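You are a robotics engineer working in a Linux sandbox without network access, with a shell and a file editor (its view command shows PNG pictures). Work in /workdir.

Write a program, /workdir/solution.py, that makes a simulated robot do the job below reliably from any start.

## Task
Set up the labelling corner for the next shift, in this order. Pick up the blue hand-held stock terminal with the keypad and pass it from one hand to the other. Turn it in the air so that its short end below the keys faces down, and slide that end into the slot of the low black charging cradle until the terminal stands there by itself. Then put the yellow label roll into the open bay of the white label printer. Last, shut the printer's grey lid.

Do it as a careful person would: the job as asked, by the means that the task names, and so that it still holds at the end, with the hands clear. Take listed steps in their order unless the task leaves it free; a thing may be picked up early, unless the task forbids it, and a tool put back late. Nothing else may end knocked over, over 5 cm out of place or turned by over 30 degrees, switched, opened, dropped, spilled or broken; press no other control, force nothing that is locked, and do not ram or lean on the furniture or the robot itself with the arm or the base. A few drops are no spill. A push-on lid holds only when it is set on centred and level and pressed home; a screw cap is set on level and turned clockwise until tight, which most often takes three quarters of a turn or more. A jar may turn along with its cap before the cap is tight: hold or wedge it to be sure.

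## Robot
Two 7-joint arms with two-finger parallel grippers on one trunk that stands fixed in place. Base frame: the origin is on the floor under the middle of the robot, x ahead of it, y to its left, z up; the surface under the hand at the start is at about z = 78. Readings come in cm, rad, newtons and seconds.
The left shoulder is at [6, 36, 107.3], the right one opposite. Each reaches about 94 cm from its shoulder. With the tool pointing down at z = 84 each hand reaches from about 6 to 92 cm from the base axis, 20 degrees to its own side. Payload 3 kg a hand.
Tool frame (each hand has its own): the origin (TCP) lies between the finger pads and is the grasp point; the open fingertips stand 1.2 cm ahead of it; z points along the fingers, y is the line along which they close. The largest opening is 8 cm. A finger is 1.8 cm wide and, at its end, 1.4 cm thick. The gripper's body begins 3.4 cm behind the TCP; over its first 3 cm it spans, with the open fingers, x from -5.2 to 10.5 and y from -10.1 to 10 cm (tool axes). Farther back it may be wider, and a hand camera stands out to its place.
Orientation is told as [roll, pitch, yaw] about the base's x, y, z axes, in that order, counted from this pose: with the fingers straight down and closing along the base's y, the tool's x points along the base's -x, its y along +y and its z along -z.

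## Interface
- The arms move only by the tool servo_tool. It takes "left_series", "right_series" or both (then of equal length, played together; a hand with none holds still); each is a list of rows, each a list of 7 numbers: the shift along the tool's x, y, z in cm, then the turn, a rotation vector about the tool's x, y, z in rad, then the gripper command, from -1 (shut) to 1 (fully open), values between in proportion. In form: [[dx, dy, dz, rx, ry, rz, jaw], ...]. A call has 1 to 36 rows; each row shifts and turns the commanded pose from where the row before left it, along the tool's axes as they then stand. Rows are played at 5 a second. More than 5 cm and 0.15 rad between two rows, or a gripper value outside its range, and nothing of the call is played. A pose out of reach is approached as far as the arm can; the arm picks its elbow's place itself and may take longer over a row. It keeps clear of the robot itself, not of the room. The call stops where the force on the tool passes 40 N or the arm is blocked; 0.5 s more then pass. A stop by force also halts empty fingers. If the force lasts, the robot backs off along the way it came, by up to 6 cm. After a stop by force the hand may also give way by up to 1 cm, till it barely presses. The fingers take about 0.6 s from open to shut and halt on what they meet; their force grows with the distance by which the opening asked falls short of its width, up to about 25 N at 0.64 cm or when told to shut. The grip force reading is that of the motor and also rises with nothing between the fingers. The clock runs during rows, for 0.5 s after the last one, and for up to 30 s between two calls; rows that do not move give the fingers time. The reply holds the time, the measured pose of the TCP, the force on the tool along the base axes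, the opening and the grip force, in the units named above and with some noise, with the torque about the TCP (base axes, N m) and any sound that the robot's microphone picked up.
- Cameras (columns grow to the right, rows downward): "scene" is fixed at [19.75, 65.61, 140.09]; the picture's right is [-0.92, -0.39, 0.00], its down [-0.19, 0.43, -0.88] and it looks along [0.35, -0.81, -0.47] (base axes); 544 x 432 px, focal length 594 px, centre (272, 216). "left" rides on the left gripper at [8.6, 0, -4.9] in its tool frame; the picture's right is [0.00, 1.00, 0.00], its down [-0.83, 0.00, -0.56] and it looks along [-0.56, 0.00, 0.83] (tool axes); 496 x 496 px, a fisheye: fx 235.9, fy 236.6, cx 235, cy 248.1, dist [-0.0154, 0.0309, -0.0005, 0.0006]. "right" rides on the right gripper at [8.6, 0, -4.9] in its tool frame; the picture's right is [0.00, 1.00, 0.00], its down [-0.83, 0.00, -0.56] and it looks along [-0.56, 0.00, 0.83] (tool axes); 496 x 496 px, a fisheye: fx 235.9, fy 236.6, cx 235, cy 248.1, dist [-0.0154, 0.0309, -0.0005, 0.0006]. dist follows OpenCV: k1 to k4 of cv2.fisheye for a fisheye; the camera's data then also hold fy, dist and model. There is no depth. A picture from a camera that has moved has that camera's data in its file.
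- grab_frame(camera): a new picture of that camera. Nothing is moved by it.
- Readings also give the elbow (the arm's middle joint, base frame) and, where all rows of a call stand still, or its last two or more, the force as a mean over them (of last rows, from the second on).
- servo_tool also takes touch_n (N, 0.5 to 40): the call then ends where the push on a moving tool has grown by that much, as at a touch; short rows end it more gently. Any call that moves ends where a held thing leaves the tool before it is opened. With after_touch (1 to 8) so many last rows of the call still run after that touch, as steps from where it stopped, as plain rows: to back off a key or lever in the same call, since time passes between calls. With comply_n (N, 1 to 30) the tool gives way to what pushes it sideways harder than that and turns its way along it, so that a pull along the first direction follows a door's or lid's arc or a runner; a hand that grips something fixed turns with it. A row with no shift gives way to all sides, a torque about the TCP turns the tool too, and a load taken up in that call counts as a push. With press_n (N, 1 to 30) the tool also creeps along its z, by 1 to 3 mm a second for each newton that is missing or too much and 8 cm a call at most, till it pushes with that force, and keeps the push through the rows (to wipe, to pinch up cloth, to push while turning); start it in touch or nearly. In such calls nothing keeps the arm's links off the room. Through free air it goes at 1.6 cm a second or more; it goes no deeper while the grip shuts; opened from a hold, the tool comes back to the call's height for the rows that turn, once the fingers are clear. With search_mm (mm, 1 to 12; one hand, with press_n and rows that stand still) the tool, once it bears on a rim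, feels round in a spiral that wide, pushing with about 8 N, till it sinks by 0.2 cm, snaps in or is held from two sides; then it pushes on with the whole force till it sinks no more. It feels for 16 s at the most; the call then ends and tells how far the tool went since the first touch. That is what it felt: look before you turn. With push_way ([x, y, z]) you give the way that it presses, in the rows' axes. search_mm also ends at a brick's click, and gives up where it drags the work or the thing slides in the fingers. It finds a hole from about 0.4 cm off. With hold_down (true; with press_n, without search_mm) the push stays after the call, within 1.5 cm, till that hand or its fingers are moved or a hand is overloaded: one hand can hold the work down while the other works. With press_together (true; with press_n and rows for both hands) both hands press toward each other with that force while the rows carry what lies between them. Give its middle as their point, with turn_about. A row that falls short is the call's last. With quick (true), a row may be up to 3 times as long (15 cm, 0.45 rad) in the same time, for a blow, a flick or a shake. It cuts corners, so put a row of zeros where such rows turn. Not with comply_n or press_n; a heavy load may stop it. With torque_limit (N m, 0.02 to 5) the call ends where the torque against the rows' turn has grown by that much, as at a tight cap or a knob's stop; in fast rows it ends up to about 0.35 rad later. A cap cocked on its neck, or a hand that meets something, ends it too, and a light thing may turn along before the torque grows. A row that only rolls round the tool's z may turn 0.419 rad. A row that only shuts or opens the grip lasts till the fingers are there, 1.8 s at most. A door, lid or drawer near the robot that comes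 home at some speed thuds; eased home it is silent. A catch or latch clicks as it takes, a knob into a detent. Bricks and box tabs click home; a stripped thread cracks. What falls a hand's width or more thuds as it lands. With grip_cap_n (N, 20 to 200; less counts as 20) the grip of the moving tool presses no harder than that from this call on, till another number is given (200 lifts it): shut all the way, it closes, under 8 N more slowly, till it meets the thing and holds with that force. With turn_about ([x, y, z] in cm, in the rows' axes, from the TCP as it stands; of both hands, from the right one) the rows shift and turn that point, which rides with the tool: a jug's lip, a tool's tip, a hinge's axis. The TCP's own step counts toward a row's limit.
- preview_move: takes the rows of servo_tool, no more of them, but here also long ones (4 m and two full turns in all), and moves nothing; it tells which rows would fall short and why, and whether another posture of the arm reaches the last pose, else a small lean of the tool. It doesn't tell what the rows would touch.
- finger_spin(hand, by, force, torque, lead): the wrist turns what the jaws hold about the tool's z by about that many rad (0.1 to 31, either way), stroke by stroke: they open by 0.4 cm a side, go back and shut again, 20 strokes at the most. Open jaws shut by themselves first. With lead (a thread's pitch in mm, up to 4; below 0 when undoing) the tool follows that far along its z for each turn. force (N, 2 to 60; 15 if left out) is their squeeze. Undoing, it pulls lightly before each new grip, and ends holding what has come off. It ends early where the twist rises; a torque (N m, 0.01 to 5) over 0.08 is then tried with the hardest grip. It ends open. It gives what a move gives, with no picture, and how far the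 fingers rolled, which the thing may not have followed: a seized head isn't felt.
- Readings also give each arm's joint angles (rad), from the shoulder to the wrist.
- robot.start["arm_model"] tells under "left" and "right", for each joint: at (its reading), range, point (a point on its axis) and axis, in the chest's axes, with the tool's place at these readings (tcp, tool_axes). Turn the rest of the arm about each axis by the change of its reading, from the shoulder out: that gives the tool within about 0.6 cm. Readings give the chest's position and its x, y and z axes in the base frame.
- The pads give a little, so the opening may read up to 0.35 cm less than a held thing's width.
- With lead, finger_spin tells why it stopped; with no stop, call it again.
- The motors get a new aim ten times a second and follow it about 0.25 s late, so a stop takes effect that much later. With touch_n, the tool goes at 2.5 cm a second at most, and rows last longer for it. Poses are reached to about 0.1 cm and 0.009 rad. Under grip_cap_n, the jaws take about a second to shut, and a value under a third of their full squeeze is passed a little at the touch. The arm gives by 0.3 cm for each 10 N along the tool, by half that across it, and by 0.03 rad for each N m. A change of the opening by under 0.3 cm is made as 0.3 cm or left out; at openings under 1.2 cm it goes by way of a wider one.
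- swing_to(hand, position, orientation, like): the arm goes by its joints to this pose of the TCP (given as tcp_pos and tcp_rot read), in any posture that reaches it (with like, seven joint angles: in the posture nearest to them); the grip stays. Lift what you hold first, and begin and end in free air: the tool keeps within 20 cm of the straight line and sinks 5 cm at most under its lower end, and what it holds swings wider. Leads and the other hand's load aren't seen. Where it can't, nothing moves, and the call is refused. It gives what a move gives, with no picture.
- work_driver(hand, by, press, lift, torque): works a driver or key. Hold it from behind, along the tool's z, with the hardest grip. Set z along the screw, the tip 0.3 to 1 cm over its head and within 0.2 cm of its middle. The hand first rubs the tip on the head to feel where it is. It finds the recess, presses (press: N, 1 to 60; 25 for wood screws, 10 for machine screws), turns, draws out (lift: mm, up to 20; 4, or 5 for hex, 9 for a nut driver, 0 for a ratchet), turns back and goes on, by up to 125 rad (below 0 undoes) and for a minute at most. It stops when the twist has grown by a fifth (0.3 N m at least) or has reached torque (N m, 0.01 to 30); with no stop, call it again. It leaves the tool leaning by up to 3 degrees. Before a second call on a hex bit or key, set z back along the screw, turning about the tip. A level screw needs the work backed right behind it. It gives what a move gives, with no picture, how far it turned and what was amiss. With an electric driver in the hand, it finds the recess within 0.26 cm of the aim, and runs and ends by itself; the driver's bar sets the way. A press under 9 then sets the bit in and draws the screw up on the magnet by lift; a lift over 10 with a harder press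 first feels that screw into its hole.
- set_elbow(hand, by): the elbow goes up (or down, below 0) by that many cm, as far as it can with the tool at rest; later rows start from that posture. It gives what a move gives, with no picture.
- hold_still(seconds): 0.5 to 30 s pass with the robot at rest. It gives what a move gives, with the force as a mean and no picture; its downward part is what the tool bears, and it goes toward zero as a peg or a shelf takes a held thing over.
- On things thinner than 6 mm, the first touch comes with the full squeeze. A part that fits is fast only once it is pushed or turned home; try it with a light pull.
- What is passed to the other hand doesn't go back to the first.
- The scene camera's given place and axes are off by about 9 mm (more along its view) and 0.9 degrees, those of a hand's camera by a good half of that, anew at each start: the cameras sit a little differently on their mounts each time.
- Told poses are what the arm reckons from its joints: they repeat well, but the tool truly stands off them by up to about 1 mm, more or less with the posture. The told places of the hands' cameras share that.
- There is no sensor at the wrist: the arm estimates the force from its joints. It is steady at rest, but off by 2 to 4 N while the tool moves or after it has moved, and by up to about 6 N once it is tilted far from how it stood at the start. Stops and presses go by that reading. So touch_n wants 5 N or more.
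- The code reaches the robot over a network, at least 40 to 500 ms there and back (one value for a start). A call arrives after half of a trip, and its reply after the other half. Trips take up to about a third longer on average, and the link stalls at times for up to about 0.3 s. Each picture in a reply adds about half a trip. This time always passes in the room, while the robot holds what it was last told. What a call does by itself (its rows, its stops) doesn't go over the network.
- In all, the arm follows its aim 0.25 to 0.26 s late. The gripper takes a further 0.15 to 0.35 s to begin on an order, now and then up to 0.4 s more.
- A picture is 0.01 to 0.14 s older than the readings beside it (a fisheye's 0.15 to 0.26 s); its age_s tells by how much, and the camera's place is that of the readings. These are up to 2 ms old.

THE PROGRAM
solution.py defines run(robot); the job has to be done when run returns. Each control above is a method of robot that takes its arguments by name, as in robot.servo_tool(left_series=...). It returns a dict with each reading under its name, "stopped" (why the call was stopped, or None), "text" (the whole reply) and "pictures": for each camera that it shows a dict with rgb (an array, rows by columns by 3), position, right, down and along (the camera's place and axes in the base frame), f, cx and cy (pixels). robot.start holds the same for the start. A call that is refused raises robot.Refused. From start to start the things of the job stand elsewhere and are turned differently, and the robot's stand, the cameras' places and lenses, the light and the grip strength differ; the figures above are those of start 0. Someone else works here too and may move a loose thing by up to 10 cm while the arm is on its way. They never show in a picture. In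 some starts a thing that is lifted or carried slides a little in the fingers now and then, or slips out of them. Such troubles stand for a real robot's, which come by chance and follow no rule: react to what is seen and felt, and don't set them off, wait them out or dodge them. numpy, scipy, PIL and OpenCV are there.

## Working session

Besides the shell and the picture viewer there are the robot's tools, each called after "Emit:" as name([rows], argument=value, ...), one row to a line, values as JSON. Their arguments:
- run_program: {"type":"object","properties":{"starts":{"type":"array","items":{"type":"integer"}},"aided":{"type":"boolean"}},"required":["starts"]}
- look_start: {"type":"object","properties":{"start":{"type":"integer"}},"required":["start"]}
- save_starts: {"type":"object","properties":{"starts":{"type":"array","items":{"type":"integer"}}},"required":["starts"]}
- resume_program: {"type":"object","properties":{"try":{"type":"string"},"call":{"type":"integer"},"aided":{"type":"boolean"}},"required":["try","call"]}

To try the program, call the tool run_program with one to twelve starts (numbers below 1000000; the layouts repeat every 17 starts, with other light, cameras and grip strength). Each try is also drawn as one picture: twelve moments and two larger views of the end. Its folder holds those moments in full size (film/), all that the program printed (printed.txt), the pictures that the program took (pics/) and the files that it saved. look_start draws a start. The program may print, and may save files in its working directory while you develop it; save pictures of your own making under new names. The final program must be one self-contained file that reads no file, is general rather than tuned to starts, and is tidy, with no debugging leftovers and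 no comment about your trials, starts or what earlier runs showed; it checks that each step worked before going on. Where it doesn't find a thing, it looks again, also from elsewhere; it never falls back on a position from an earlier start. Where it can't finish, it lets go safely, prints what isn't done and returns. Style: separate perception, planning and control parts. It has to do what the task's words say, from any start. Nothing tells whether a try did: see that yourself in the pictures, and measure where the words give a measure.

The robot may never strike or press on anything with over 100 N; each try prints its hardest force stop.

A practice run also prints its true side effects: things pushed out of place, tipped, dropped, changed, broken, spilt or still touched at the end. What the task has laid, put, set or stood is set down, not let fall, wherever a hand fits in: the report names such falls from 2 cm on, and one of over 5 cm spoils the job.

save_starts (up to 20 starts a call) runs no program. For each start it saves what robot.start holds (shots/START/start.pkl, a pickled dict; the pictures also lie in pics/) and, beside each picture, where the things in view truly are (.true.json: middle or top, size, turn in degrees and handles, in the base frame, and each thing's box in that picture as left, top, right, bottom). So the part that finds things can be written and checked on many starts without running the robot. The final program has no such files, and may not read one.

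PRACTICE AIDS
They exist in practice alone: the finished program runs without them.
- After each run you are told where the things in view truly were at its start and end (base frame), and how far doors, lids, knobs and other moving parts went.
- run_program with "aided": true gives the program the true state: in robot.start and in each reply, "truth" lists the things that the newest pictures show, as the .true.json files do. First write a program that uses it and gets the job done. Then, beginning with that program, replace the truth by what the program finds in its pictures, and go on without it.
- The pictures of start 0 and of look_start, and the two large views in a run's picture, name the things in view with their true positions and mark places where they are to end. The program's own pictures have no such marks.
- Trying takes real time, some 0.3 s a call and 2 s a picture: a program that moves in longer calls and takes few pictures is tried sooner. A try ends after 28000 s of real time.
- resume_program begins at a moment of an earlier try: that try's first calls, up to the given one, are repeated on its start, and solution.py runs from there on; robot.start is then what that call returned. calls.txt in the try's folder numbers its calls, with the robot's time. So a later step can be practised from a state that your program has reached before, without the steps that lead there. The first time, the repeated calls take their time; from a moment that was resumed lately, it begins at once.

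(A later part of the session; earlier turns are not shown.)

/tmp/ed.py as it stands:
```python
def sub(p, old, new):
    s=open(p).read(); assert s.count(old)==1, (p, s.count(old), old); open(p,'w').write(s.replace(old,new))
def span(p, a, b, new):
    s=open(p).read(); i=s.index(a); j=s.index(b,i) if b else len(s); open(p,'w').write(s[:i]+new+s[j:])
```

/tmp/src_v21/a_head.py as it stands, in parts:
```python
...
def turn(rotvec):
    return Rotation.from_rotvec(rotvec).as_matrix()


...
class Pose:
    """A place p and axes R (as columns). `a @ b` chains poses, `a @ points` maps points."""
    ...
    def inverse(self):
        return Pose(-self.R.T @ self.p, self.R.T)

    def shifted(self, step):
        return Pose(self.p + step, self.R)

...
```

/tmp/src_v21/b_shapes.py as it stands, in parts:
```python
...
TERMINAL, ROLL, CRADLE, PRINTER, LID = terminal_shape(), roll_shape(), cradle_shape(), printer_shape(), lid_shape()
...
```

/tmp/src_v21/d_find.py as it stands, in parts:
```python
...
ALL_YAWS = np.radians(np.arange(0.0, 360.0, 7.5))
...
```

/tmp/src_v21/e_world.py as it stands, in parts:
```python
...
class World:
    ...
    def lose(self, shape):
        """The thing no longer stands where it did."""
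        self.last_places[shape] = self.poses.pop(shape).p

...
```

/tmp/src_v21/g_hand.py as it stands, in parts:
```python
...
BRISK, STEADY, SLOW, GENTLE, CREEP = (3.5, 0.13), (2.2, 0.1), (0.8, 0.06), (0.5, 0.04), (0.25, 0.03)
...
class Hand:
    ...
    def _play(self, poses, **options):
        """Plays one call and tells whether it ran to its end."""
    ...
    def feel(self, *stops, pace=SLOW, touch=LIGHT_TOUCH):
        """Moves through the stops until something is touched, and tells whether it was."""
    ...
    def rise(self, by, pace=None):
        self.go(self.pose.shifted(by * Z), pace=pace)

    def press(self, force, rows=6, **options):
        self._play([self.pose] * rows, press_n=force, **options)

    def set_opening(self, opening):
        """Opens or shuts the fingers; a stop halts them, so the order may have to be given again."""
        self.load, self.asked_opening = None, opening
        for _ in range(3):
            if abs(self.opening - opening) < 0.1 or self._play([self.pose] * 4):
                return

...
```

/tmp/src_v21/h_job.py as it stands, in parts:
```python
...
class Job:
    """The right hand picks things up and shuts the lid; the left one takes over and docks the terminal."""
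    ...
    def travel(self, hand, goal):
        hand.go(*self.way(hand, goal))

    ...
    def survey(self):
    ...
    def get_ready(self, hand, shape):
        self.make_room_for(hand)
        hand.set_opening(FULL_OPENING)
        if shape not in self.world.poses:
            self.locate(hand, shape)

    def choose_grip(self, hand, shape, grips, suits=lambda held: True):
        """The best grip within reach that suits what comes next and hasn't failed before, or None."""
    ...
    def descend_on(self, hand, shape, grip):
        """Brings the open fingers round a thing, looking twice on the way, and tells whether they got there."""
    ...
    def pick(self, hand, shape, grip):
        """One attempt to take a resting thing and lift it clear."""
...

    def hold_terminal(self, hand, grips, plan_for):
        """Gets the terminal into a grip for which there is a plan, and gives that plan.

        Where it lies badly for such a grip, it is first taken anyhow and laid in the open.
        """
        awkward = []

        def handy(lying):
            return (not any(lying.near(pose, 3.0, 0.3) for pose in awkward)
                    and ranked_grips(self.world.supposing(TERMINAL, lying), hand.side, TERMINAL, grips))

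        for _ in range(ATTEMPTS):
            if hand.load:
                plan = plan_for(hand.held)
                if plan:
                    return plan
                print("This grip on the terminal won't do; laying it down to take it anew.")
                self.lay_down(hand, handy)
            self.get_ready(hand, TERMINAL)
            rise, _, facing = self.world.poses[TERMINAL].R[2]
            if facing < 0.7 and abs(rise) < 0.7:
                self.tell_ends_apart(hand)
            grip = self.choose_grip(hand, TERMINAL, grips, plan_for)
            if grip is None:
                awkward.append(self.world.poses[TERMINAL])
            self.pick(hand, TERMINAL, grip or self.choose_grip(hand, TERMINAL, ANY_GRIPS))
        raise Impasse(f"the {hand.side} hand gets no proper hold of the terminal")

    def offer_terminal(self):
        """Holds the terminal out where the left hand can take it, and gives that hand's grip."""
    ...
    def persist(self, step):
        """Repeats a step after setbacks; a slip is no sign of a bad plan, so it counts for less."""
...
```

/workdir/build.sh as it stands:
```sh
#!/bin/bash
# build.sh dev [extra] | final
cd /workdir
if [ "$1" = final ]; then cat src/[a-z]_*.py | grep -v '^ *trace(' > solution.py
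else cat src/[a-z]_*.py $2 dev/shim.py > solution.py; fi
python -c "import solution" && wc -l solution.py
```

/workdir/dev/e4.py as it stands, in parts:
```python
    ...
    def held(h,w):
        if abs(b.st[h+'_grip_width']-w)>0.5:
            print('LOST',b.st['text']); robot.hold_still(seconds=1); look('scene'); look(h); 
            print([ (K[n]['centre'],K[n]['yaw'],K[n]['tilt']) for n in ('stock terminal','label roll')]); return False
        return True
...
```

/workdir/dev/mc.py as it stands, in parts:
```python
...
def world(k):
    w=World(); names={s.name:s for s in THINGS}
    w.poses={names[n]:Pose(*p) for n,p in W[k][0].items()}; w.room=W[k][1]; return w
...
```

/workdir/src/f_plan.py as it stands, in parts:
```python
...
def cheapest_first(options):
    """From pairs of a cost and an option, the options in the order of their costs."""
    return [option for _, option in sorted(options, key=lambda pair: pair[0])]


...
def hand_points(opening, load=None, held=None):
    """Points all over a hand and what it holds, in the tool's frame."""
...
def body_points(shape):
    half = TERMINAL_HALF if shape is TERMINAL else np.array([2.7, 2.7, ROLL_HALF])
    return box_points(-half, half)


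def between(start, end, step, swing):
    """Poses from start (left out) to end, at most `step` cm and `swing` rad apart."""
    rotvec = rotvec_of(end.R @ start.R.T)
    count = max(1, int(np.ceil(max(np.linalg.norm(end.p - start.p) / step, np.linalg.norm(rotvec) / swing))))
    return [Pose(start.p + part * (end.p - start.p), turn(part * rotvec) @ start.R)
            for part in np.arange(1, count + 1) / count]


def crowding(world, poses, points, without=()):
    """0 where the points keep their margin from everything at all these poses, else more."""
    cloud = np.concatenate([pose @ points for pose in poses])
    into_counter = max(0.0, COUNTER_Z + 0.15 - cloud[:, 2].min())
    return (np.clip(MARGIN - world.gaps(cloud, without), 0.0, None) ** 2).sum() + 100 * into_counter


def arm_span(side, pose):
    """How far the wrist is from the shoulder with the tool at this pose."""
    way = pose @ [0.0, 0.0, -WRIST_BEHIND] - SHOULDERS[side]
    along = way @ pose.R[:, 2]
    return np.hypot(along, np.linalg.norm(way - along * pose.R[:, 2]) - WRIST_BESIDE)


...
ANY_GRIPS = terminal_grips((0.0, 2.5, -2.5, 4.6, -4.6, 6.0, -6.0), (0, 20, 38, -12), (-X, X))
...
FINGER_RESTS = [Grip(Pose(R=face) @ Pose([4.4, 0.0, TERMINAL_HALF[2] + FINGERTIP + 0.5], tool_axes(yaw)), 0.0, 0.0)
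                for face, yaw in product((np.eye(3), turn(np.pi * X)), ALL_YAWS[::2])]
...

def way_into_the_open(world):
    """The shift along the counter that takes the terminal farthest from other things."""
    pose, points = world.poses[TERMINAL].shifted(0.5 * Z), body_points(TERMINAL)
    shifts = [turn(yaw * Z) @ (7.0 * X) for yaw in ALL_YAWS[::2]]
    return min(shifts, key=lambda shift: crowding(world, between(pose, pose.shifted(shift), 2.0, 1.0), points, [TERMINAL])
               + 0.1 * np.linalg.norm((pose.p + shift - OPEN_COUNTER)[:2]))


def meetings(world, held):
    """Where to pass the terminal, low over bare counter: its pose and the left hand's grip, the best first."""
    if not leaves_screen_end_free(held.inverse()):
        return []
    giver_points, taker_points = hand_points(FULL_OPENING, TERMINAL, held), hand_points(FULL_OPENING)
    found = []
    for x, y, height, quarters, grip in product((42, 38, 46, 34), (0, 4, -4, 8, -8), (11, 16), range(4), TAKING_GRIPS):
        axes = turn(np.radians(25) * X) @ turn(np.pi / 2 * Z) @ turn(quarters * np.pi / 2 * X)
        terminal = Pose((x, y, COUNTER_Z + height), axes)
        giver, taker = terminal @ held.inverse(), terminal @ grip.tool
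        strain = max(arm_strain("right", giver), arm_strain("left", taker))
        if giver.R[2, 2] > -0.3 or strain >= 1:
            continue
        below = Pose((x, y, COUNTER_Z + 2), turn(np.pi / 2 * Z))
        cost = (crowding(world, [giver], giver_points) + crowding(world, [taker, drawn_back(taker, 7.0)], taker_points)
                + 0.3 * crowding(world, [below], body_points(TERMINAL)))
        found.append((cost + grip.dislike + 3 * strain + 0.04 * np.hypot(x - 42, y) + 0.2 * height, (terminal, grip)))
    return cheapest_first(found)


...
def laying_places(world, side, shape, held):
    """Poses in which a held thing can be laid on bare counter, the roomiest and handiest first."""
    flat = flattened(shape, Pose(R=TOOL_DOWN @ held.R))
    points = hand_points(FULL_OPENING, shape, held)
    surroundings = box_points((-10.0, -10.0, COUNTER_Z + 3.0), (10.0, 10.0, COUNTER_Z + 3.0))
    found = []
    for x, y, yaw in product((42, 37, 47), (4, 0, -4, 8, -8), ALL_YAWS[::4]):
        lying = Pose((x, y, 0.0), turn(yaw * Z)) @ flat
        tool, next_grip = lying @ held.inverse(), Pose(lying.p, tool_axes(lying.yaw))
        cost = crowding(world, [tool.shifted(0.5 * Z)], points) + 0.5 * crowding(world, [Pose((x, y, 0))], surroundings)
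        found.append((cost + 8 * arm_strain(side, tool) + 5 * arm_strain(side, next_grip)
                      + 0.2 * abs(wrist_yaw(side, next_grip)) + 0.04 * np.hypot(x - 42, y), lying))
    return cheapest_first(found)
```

```bash
cd /workdir; python - <<'E'
exec(open('/tmp/ed.py').read())
p='src/f_plan.py'
span(p,"def way_into_the_open(world):","def meetings(world, held):",'''def way_into_the_open(world, rest):
    """The shift along the counter that takes the terminal, and the hand on it, farthest from other things."""
    pose = world.poses[TERMINAL].shifted(0.5 * Z)
    points = np.concatenate([body_points(TERMINAL), rest.tool @ hand_points(0.0)])
    found = []
    for yaw in ALL_YAWS[::2]:
        path = between(pose, pose.shifted(turn(yaw * Z) @ (7.0 * X)), 2.0, 1.0)
        cost = sum(crowding(world, [step], points, [TERMINAL]) for step in path)
        found.append((cost + 5 * remoteness(*path[-1].p[:2]), path[-1].p - pose.p))
    return cheapest_first(found)[0]


''')
sub(p,"+ 0.04 * np.hypot(x - 42, y) + 0.2 * height","+ remoteness(x, y) + 0.2 * height")
sub(p,"+ 0.04 * np.hypot(x - 42, y), lying","+ remoteness(x, y), lying")
sub(p,'''def arm_span(side, pose):''','''def remoteness(x, y):
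    """The cost of working away from the spot before the robot where both hands are at ease."""
    return 0.04 * np.hypot(x - 42.0, y)


def arm_span(side, pose):''')
p='src/g_hand.py'
sub(p,'''    def press(self, force, rows=6, **options):
        self._play([self.pose] * rows, press_n=force, **options)
''','''    def press(self, force, **options):
        self._play([self.pose] * 6, press_n=force, **options)

    def wipe(self, force, shift):
        self._play([self.pose] * 3 + between(self.pose, self.pose.shifted(shift), *GENTLE), press_n=force)
''')
p='src/h_job.py'
sub(p,'''                awkward.append(self.world.poses[TERMINAL])
            self.pick(hand, TERMINAL, grip or self.choose_grip(hand, TERMINAL, ANY_GRIPS))
''','''                awkward.append(self.world.poses[TERMINAL])
                grip = self.choose_grip(hand, TERMINAL, ANY_GRIPS)
            if grip or not self.draw_terminal_out(hand):
                self.pick(hand, TERMINAL, grip)
''')
sub(p,'''    def hold_terminal(self, hand, grips, plan_for):''','''    def draw_terminal_out(self, hand):
        """Draws the terminal away from what leaves no room for a grip, and tells whether that could be tried."""
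        rest = self.choose_grip(hand, TERMINAL, FINGER_RESTS)
        if rest is None:
            return False
        hand.set_opening(0.0)
        if self.descend_on(hand, TERMINAL, rest):
            shift = way_into_the_open(self.world, rest)
            self.world.lose(TERMINAL)
            hand.feel(hand.pose.shifted(-1.2 * Z), pace=CREEP, touch=6.0)
            hand.wipe(7.0, shift)
        hand.rise(10.0, STEADY)
        return True

    def hold_terminal(self, hand, grips, plan_for):''')
E
cat > dev/x_drag.py <<'E'

def run2(robot):
    job = Job(robot); job.survey()
    w = job.world
    global way_into_the_open
    real = way_into_the_open
    hand = job.right
    job.get_ready(hand, TERMINAL)
    g = job.choose_grip(hand, TERMINAL, [x for x in ANY_GRIPS if abs(x.tool.p[0]) < 0.1 and x.tool.R[2, 2] < -0.99])
    job.pick(hand, TERMINAL, g)
    lying = Pose(w.poses[PRINTER] @ [-25.0, -1.0, 1.2], turn(1.6 * Z))
    tool = lying @ hand.held.inverse()
    job.travel(hand, tool.shifted(3 * Z)); hand.feel(tool.shifted(-1.0 * Z), pace=CREEP, touch=6.0); hand.set_opening(8.0)
    w.poses[TERMINAL] = lying; hand.rise(10)
    way_into_the_open = lambda world, rest: 7.0 * X
    job.draw_terminal_out(hand)
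    way_into_the_open = real
    job.persist(job.dock_terminal)
run = run2
E
./build.sh dev dev/x_drag.py; awk 'length>120{print FILENAME": "FNR": "length}' src/*.py
```

```text
1948 solution.py
```

Emit:
run_program(starts=[51], aided=true)

```text
start 51: the program ran to its end; ended at 241 s after 140 calls; force stops 0; side effects: none; picture: runs/022_start51/film.png
truly, at the start (base frame, cm): stock terminal middle [44.8, 3.0, 79.2], turned -90.0 degrees; charging cradle well top [75.0, 15.0, 79.8], turned -90.0 degrees; label roll middle [49.5, -20.5, 81.1], turned -28.0 degrees; printer roll bay top [69.7, -1.0, 79.4], turned -90.0 degrees; printer lid middle [76.3, -1.0, 92.9], turned to 100.0 degrees (shut 0.0, open 100.0); price checker middle [71.0, -25.0, 88.0], turned -90.0 degrees; price checker clear key middle [67.2, -27.8, 81.2], slid to -0.0 (shut 0.0, open 0.2); price checker power key middle [67.2, -22.2, 81.2], slid to -0.0 (shut 0.0, open 0.2); printer power key middle [60.2, 3.0, 87.0], slid to -0.0 (shut 0.0, open 0.2); print key middle [60.2, -5.0, 87.0], slid to -0.0 (shut 0.0, open 0.2); dome cap middle [67.7, -53.5, 91.1], turned -87.0 degrees; kids wash bottle middle [64.5, -49.5, 86.1], turned 88.0 degrees; dome cap middle [57.0, -49.3, 86.1], turned 88.0 degrees; kids wash bottle middle [60.2, -53.9, 90.8], turned -87.0 degrees; rubber stamp middle [45.0, -30.0, 81.9], turned -90.0 degrees; kids wash bottle middle [61.7, -51.1, 81.2], turned -100.0 degrees
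truly, at the end (base frame, cm): stock terminal middle [75.0, 15.0, 87.5], turned -90.0 degrees; charging cradle well top [75.0, 15.0, 79.8], turned -90.0 degrees; label roll middle [49.5, -20.5, 81.1], turned -28.0 degrees; printer lid middle [78.8, -2.3, 92.9], turned to 100.0 degrees (shut 0.0, open 100.0); terminal two key middle [73.8, 15.0, 88.4], slid to -0.0 (shut 0.0, open 0.2); terminal one key middle [73.8, 16.8, 88.4], slid to -0.0 (shut 0.0, open 0.2); terminal four key middle [73.8, 16.8, 86.9], slid to -0.0 (shut 0.0, open 0.2); printer power key middle [63.2, 3.3, 87.0], slid to -0.0 (shut 0.0, open 0.2); print key middle [62.4, -4.6, 87.0], slid to -0.0 (shut 0.0, open 0.2); charging cradle middle [75.0, 15.0, 81.8], turned -90.0 degrees; charging cradle plug middle [93.8, 15.5, 86.5], turned -90.0 degrees; label printer middle [67.1, -1.1, 82.9], turned -96.0 degrees; charging cradle cord middle [87.7, 15.6, 79.4]; label printer plug middle [93.8, 3.0, 86.5], turned -90.0 degrees; label printer cord middle [86.8, 1.7, 79.1]; price checker plug middle [93.8, -9.5, 86.5], turned -90.0 degrees
truly, parts that move: printer lid turns from 0 (shut) to 100 (open) degrees: 100 at the start, 100 to 100 on the way, 100 at the end; price checker clear key slides from 0 (shut) to 2 (open) mm: -0 at the start, -0 to -0 on the way, -0 at the end; price checker power key slides from 0 (shut) to 2 (open) mm: -0 at the start, -0 to -0 on the way, -0 at the end; printer power key slides from 0 (shut) to 2 (open) mm: -0 at the start, -0 to -0 on the way, -0 at the end; print key slides from 0 (shut) to 2 (open) mm: -0 at the start, -0 to -0 on the way, -0 at the end; terminal one key slides from 0 (shut) to 2 (open) mm: -0 at the start, -0 to -0 on the way, -0 at the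 end; terminal four key slides from 0 (shut) to 2 (open) mm: -0 at the start, -0 to -0 on the way, -0 at the end; terminal two key slides from 0 (shut) to 2 (open) mm: -0 at the start, -0 to -0 on the way, -0 at the end
```

```bash
cd /workdir; awk '/^#4[5-9] |^#[5-9][0-9] /' runs/022_start51/trace.txt | grep -v "TRUE label\|seed\|flip\|propped\|preview" | awk '/TRUE/{k=$6$7$8$9; if(k==p)next; p=k} {print}' | cut -c1-170 | head -70
```

```text
#45 t82    TRUE stock terminal [44.8, -1.9, 79.2] 2.00 90
#45 t82 play right 4 <44.76 -1.93 89.75|0.3 -0.5 91.9>  err [-0.01  0.02 -0.03] w 0.00 F [-1.1 -0.9 -0.2]  
#46 t84 play right 2 <44.58 2.44 92.15|0.0 0.0 91.7>  err [-0.05 -0.03  0.06] w 0.00 F [-2.3 -0.3 -0.9]  
#48 t85 accept? terminal 1 1.00 <44.74 -1.92 79.20|0.0 -0.0 91.7>
#49 t89 play right 10 <44.61 2.47 85.65|0.0 -0.0 91.7> {'touch_n': 8.0} err [ 0.05  0.04 -0.04] w 0.00 F [-1.7 -0.6  0.2]  
#51 t90 accept? terminal 1 1.00 <44.74 -1.94 79.20|-0.0 -0.0 91.7>
#52 t93 play right 6 <44.61 2.46 82.15|-0.0 -0.0 91.7> {'touch_n': 8.0} err [-0.05 -0.04  0.03] w 0.00 F [-0.4 -1.  -0.4]  
#53 t95 play right 5 <44.56 2.42 80.98|-0.3 0.4 91.9> {'touch_n': 6.0} err [ 0.12 -0.01  0.66] w 0.00 F [-0.6 -1.5 -0.4] stopped in row 4 (right hand): the force on the t
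#54 t99    TRUE stock terminal [50.5, -1.7, 79.2] -4.00 90
#54 t99 play right 17 <51.68 2.41 81.64|-0.3 0.4 91.9> {'press_n': 7.0} err [-0.39  0.21  0.03] w 0.00 F [-10.   -0.1   6.2]  
#55 t101    TRUE stock terminal [50.6, -1.8, 79.2] -5.00 90
#55 t101 play right 5 <51.29 2.62 91.67|-1.9 0.3 92.0>  err [ 0.67 -0.28 -0.28] w 0.00 F [-0.4 -0.3 -0.2]  
#56 t102 play right 1 <51.29 2.62 91.67|-1.9 0.3 92.0>  err [-0.01 -0.05  0.  ] w 0.00 F [-0.8  0.   0.1]  
#57 t104 play left 4 <44.05 36.03 112.05|0.1 -0.1 -20.3>  err [-0.02  0.02 -0.01] w 5.41 F [ 1.6 -0.4  1.3]  
#58 t106 play right 4 <51.28 2.65 91.66|-1.9 0.4 92.0>  err [0. 0. 0.] w 7.98 F [-1.1  0.2  0.6]  
#59 t110 play right 12 <42.74 -5.94 103.00|0.0 6.0 10.0>  err [-0.04  0.05  0.  ] w 7.98 F [-0.9  0.2 -2.1]  
#62 t113 play right 3 <46.74 2.06 103.00|0.0 6.0 -10.0>  err [-0.02 -0.02  0.03] w 7.98 F [-0.6 -0.9  0. ]  
#64 t114 accept? terminal 2 0.96 <50.57 -1.82 79.19|0.0 0.0 85.5>
#66 t120 play right 4 <46.74 2.04 103.00|-0.3 6.1 -10.0>  err [0. 0. 0.] w 0.00 F [-0.8 -0.9 -0.5]  
#67 t122 play right 4 <50.92 2.56 92.14|-0.0 0.0 -4.5>  err [0.03 0.08 0.05] w 0.00 F [-1.5  1.3 -0.4]  
#69 t123 accept? terminal 1 0.97 <50.54 -1.83 79.20|-0.0 -0.0 85.8>
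#69 t123 accept? label roll 1 0.96 <49.47 -20.63 81.10|-0.0 -0.0 0.0>
#70 t127 play right 10 <50.86 2.56 85.65|0.0 -0.0 -4.2> {'touch_n': 8.0} err [-0.   -0.    0.01] w 0.00 F [-0.5  0.1 -0.2]  
#72 t129 accept? terminal 1 1.00 <50.56 -1.82 79.22|-0.0 -0.0 85.5>
#73 t132 play right 6 <50.90 2.56 82.17|0.0 -0.0 -4.5> {'touch_n': 8.0} err [0.04 0.06 0.04] w 0.00 F [-1.6 -0.2  1.2]  
#74 t134 play right 5 <50.94 2.62 81.01|0.3 -0.4 -4.5> {'touch_n': 6.0} err [0.03 0.   0.63] w 0.00 F [-1.7 -0.6  0.9] stopped in row 5 (right hand): the force on the too
#75 t138    TRUE stock terminal [43.8, -1.7, 79.2] -3.00 90
#75 t138 play right 17 <43.97 2.62 81.64|0.2 -0.4 -4.5> {'press_n': 7.0} err [ 0.07  0.01 -0.01] w 0.00 F [-0.6  0.7  8.2]  
#76 t140    TRUE stock terminal [43.7, -1.7, 79.2] -2.00 90
#76 t140 play right 5 <44.04 2.63 91.63|0.0 -0.4 -4.4>  err [-0.13 -0.05 -0.4 ] w 0.00 F [ 0.1 -0.3  0. ]  
#77 t141 play right 1 <44.04 2.63 91.63|0.0 -0.4 -4.4>  err [ 0.01  0.01 -0.07] w 0.00 F [ 0.3 -0.9 -0.6]  
#78 t143 play right 4 <44.05 2.64 91.56|0.0 -0.4 -4.4>  err [-0.01  0.    0.  ] w 7.96 F [ 0.  -1.2 -0.6]  
#79 t145 play right 5 <48.56 -5.82 103.00|-0.0 6.0 10.0>  err [ 0.07 -0.12  0.07] w 7.96 F [-0.5 -0.3  0.3]  
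#82 t148 play right 3 <52.56 2.18 103.00|0.0 6.0 -10.0>  err [-0.03  0.02 -0.04] w 7.96 F [-0.7 -1.1  0.5]  
#84 t150 accept? terminal 2 1.00 <43.68 -1.80 79.19|0.0 -0.0 87.6>
#86 t157 play right 14 <43.63 -2.99 89.69|0.0 -0.0 87.6>  err [-0.07  0.07  0.05] w 7.96 F [-0.6  0.3 -0.4]  
#88 t158 accept? terminal 1 0.98 <43.69 -1.70 79.20|0.0 -0.0 87.5>
#89 t162 play right 10 <43.64 -2.90 83.20|0.0 -0.0 87.5> {'touch_n': 8.0} err [ 0.03 -0.05 -0.03] w 7.96 F [-1.2 -0.2 -0.1]  
#91 t164 accept? terminal 1 0.97 <43.68 -1.71 79.22|-0.0 -0.0 87.6>
#92 t167 play right 6 <43.63 -2.91 79.72|-0.0 -0.0 87.6> {'touch_n': 8.0} err [0.06 0.08 0.02] w 7.96 F [-1.5 -1.7  0. ]  
#93 t169 play right 4 <43.69 -2.83 79.74|-0.3 -0.1 87.5>  err [-0.04 -0.02 -0.01] w 7.36 F [-1.1 -1.5  0.1]  
#94 t171    TRUE stock terminal [43.7, -1.7, 79.2] -3.00 90
#94 t171 play right 4 <43.65 -2.85 79.73|-0.3 -0.1 87.5>  err [-0.01  0.    0.  ] w 6.99 F [-2.1 -1.6  1.5]  
#95 t172    TRUE stock terminal [43.7, -1.7, 79.2] -2.00 90
#96 t172    TRUE stock terminal [43.7, -1.7, 79.2] -3.00 90
#96 t172 in hand terminal 1 0.87 [-0.1   0.    0.05  0.    0.    0.  ]
#97 t174    TRUE stock terminal [43.7, -1.8, 83.7] -2.00 90
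#97 t174 play right 3 <43.65 -2.85 84.23|-0.3 -0.2 87.5>  err [-0.01 -0.05 -0.03] w 6.99 F [-1.3 -1.1 -2.8]  
#99 t176    TRUE stock terminal [42.0, -3.9, 89.0] 0.00 65
#99 t176 play right 5 <42.00 -5.19 88.95|0.0 -25.0 90.0>  err [-0.01 -0.02  0.07] w 6.99 F [-1.4  0.1 -3.6]  
```

```bash
cd /workdir; ./build.sh dev; cp -r src /tmp/src_v23
```

```text
1929 solution.py
```

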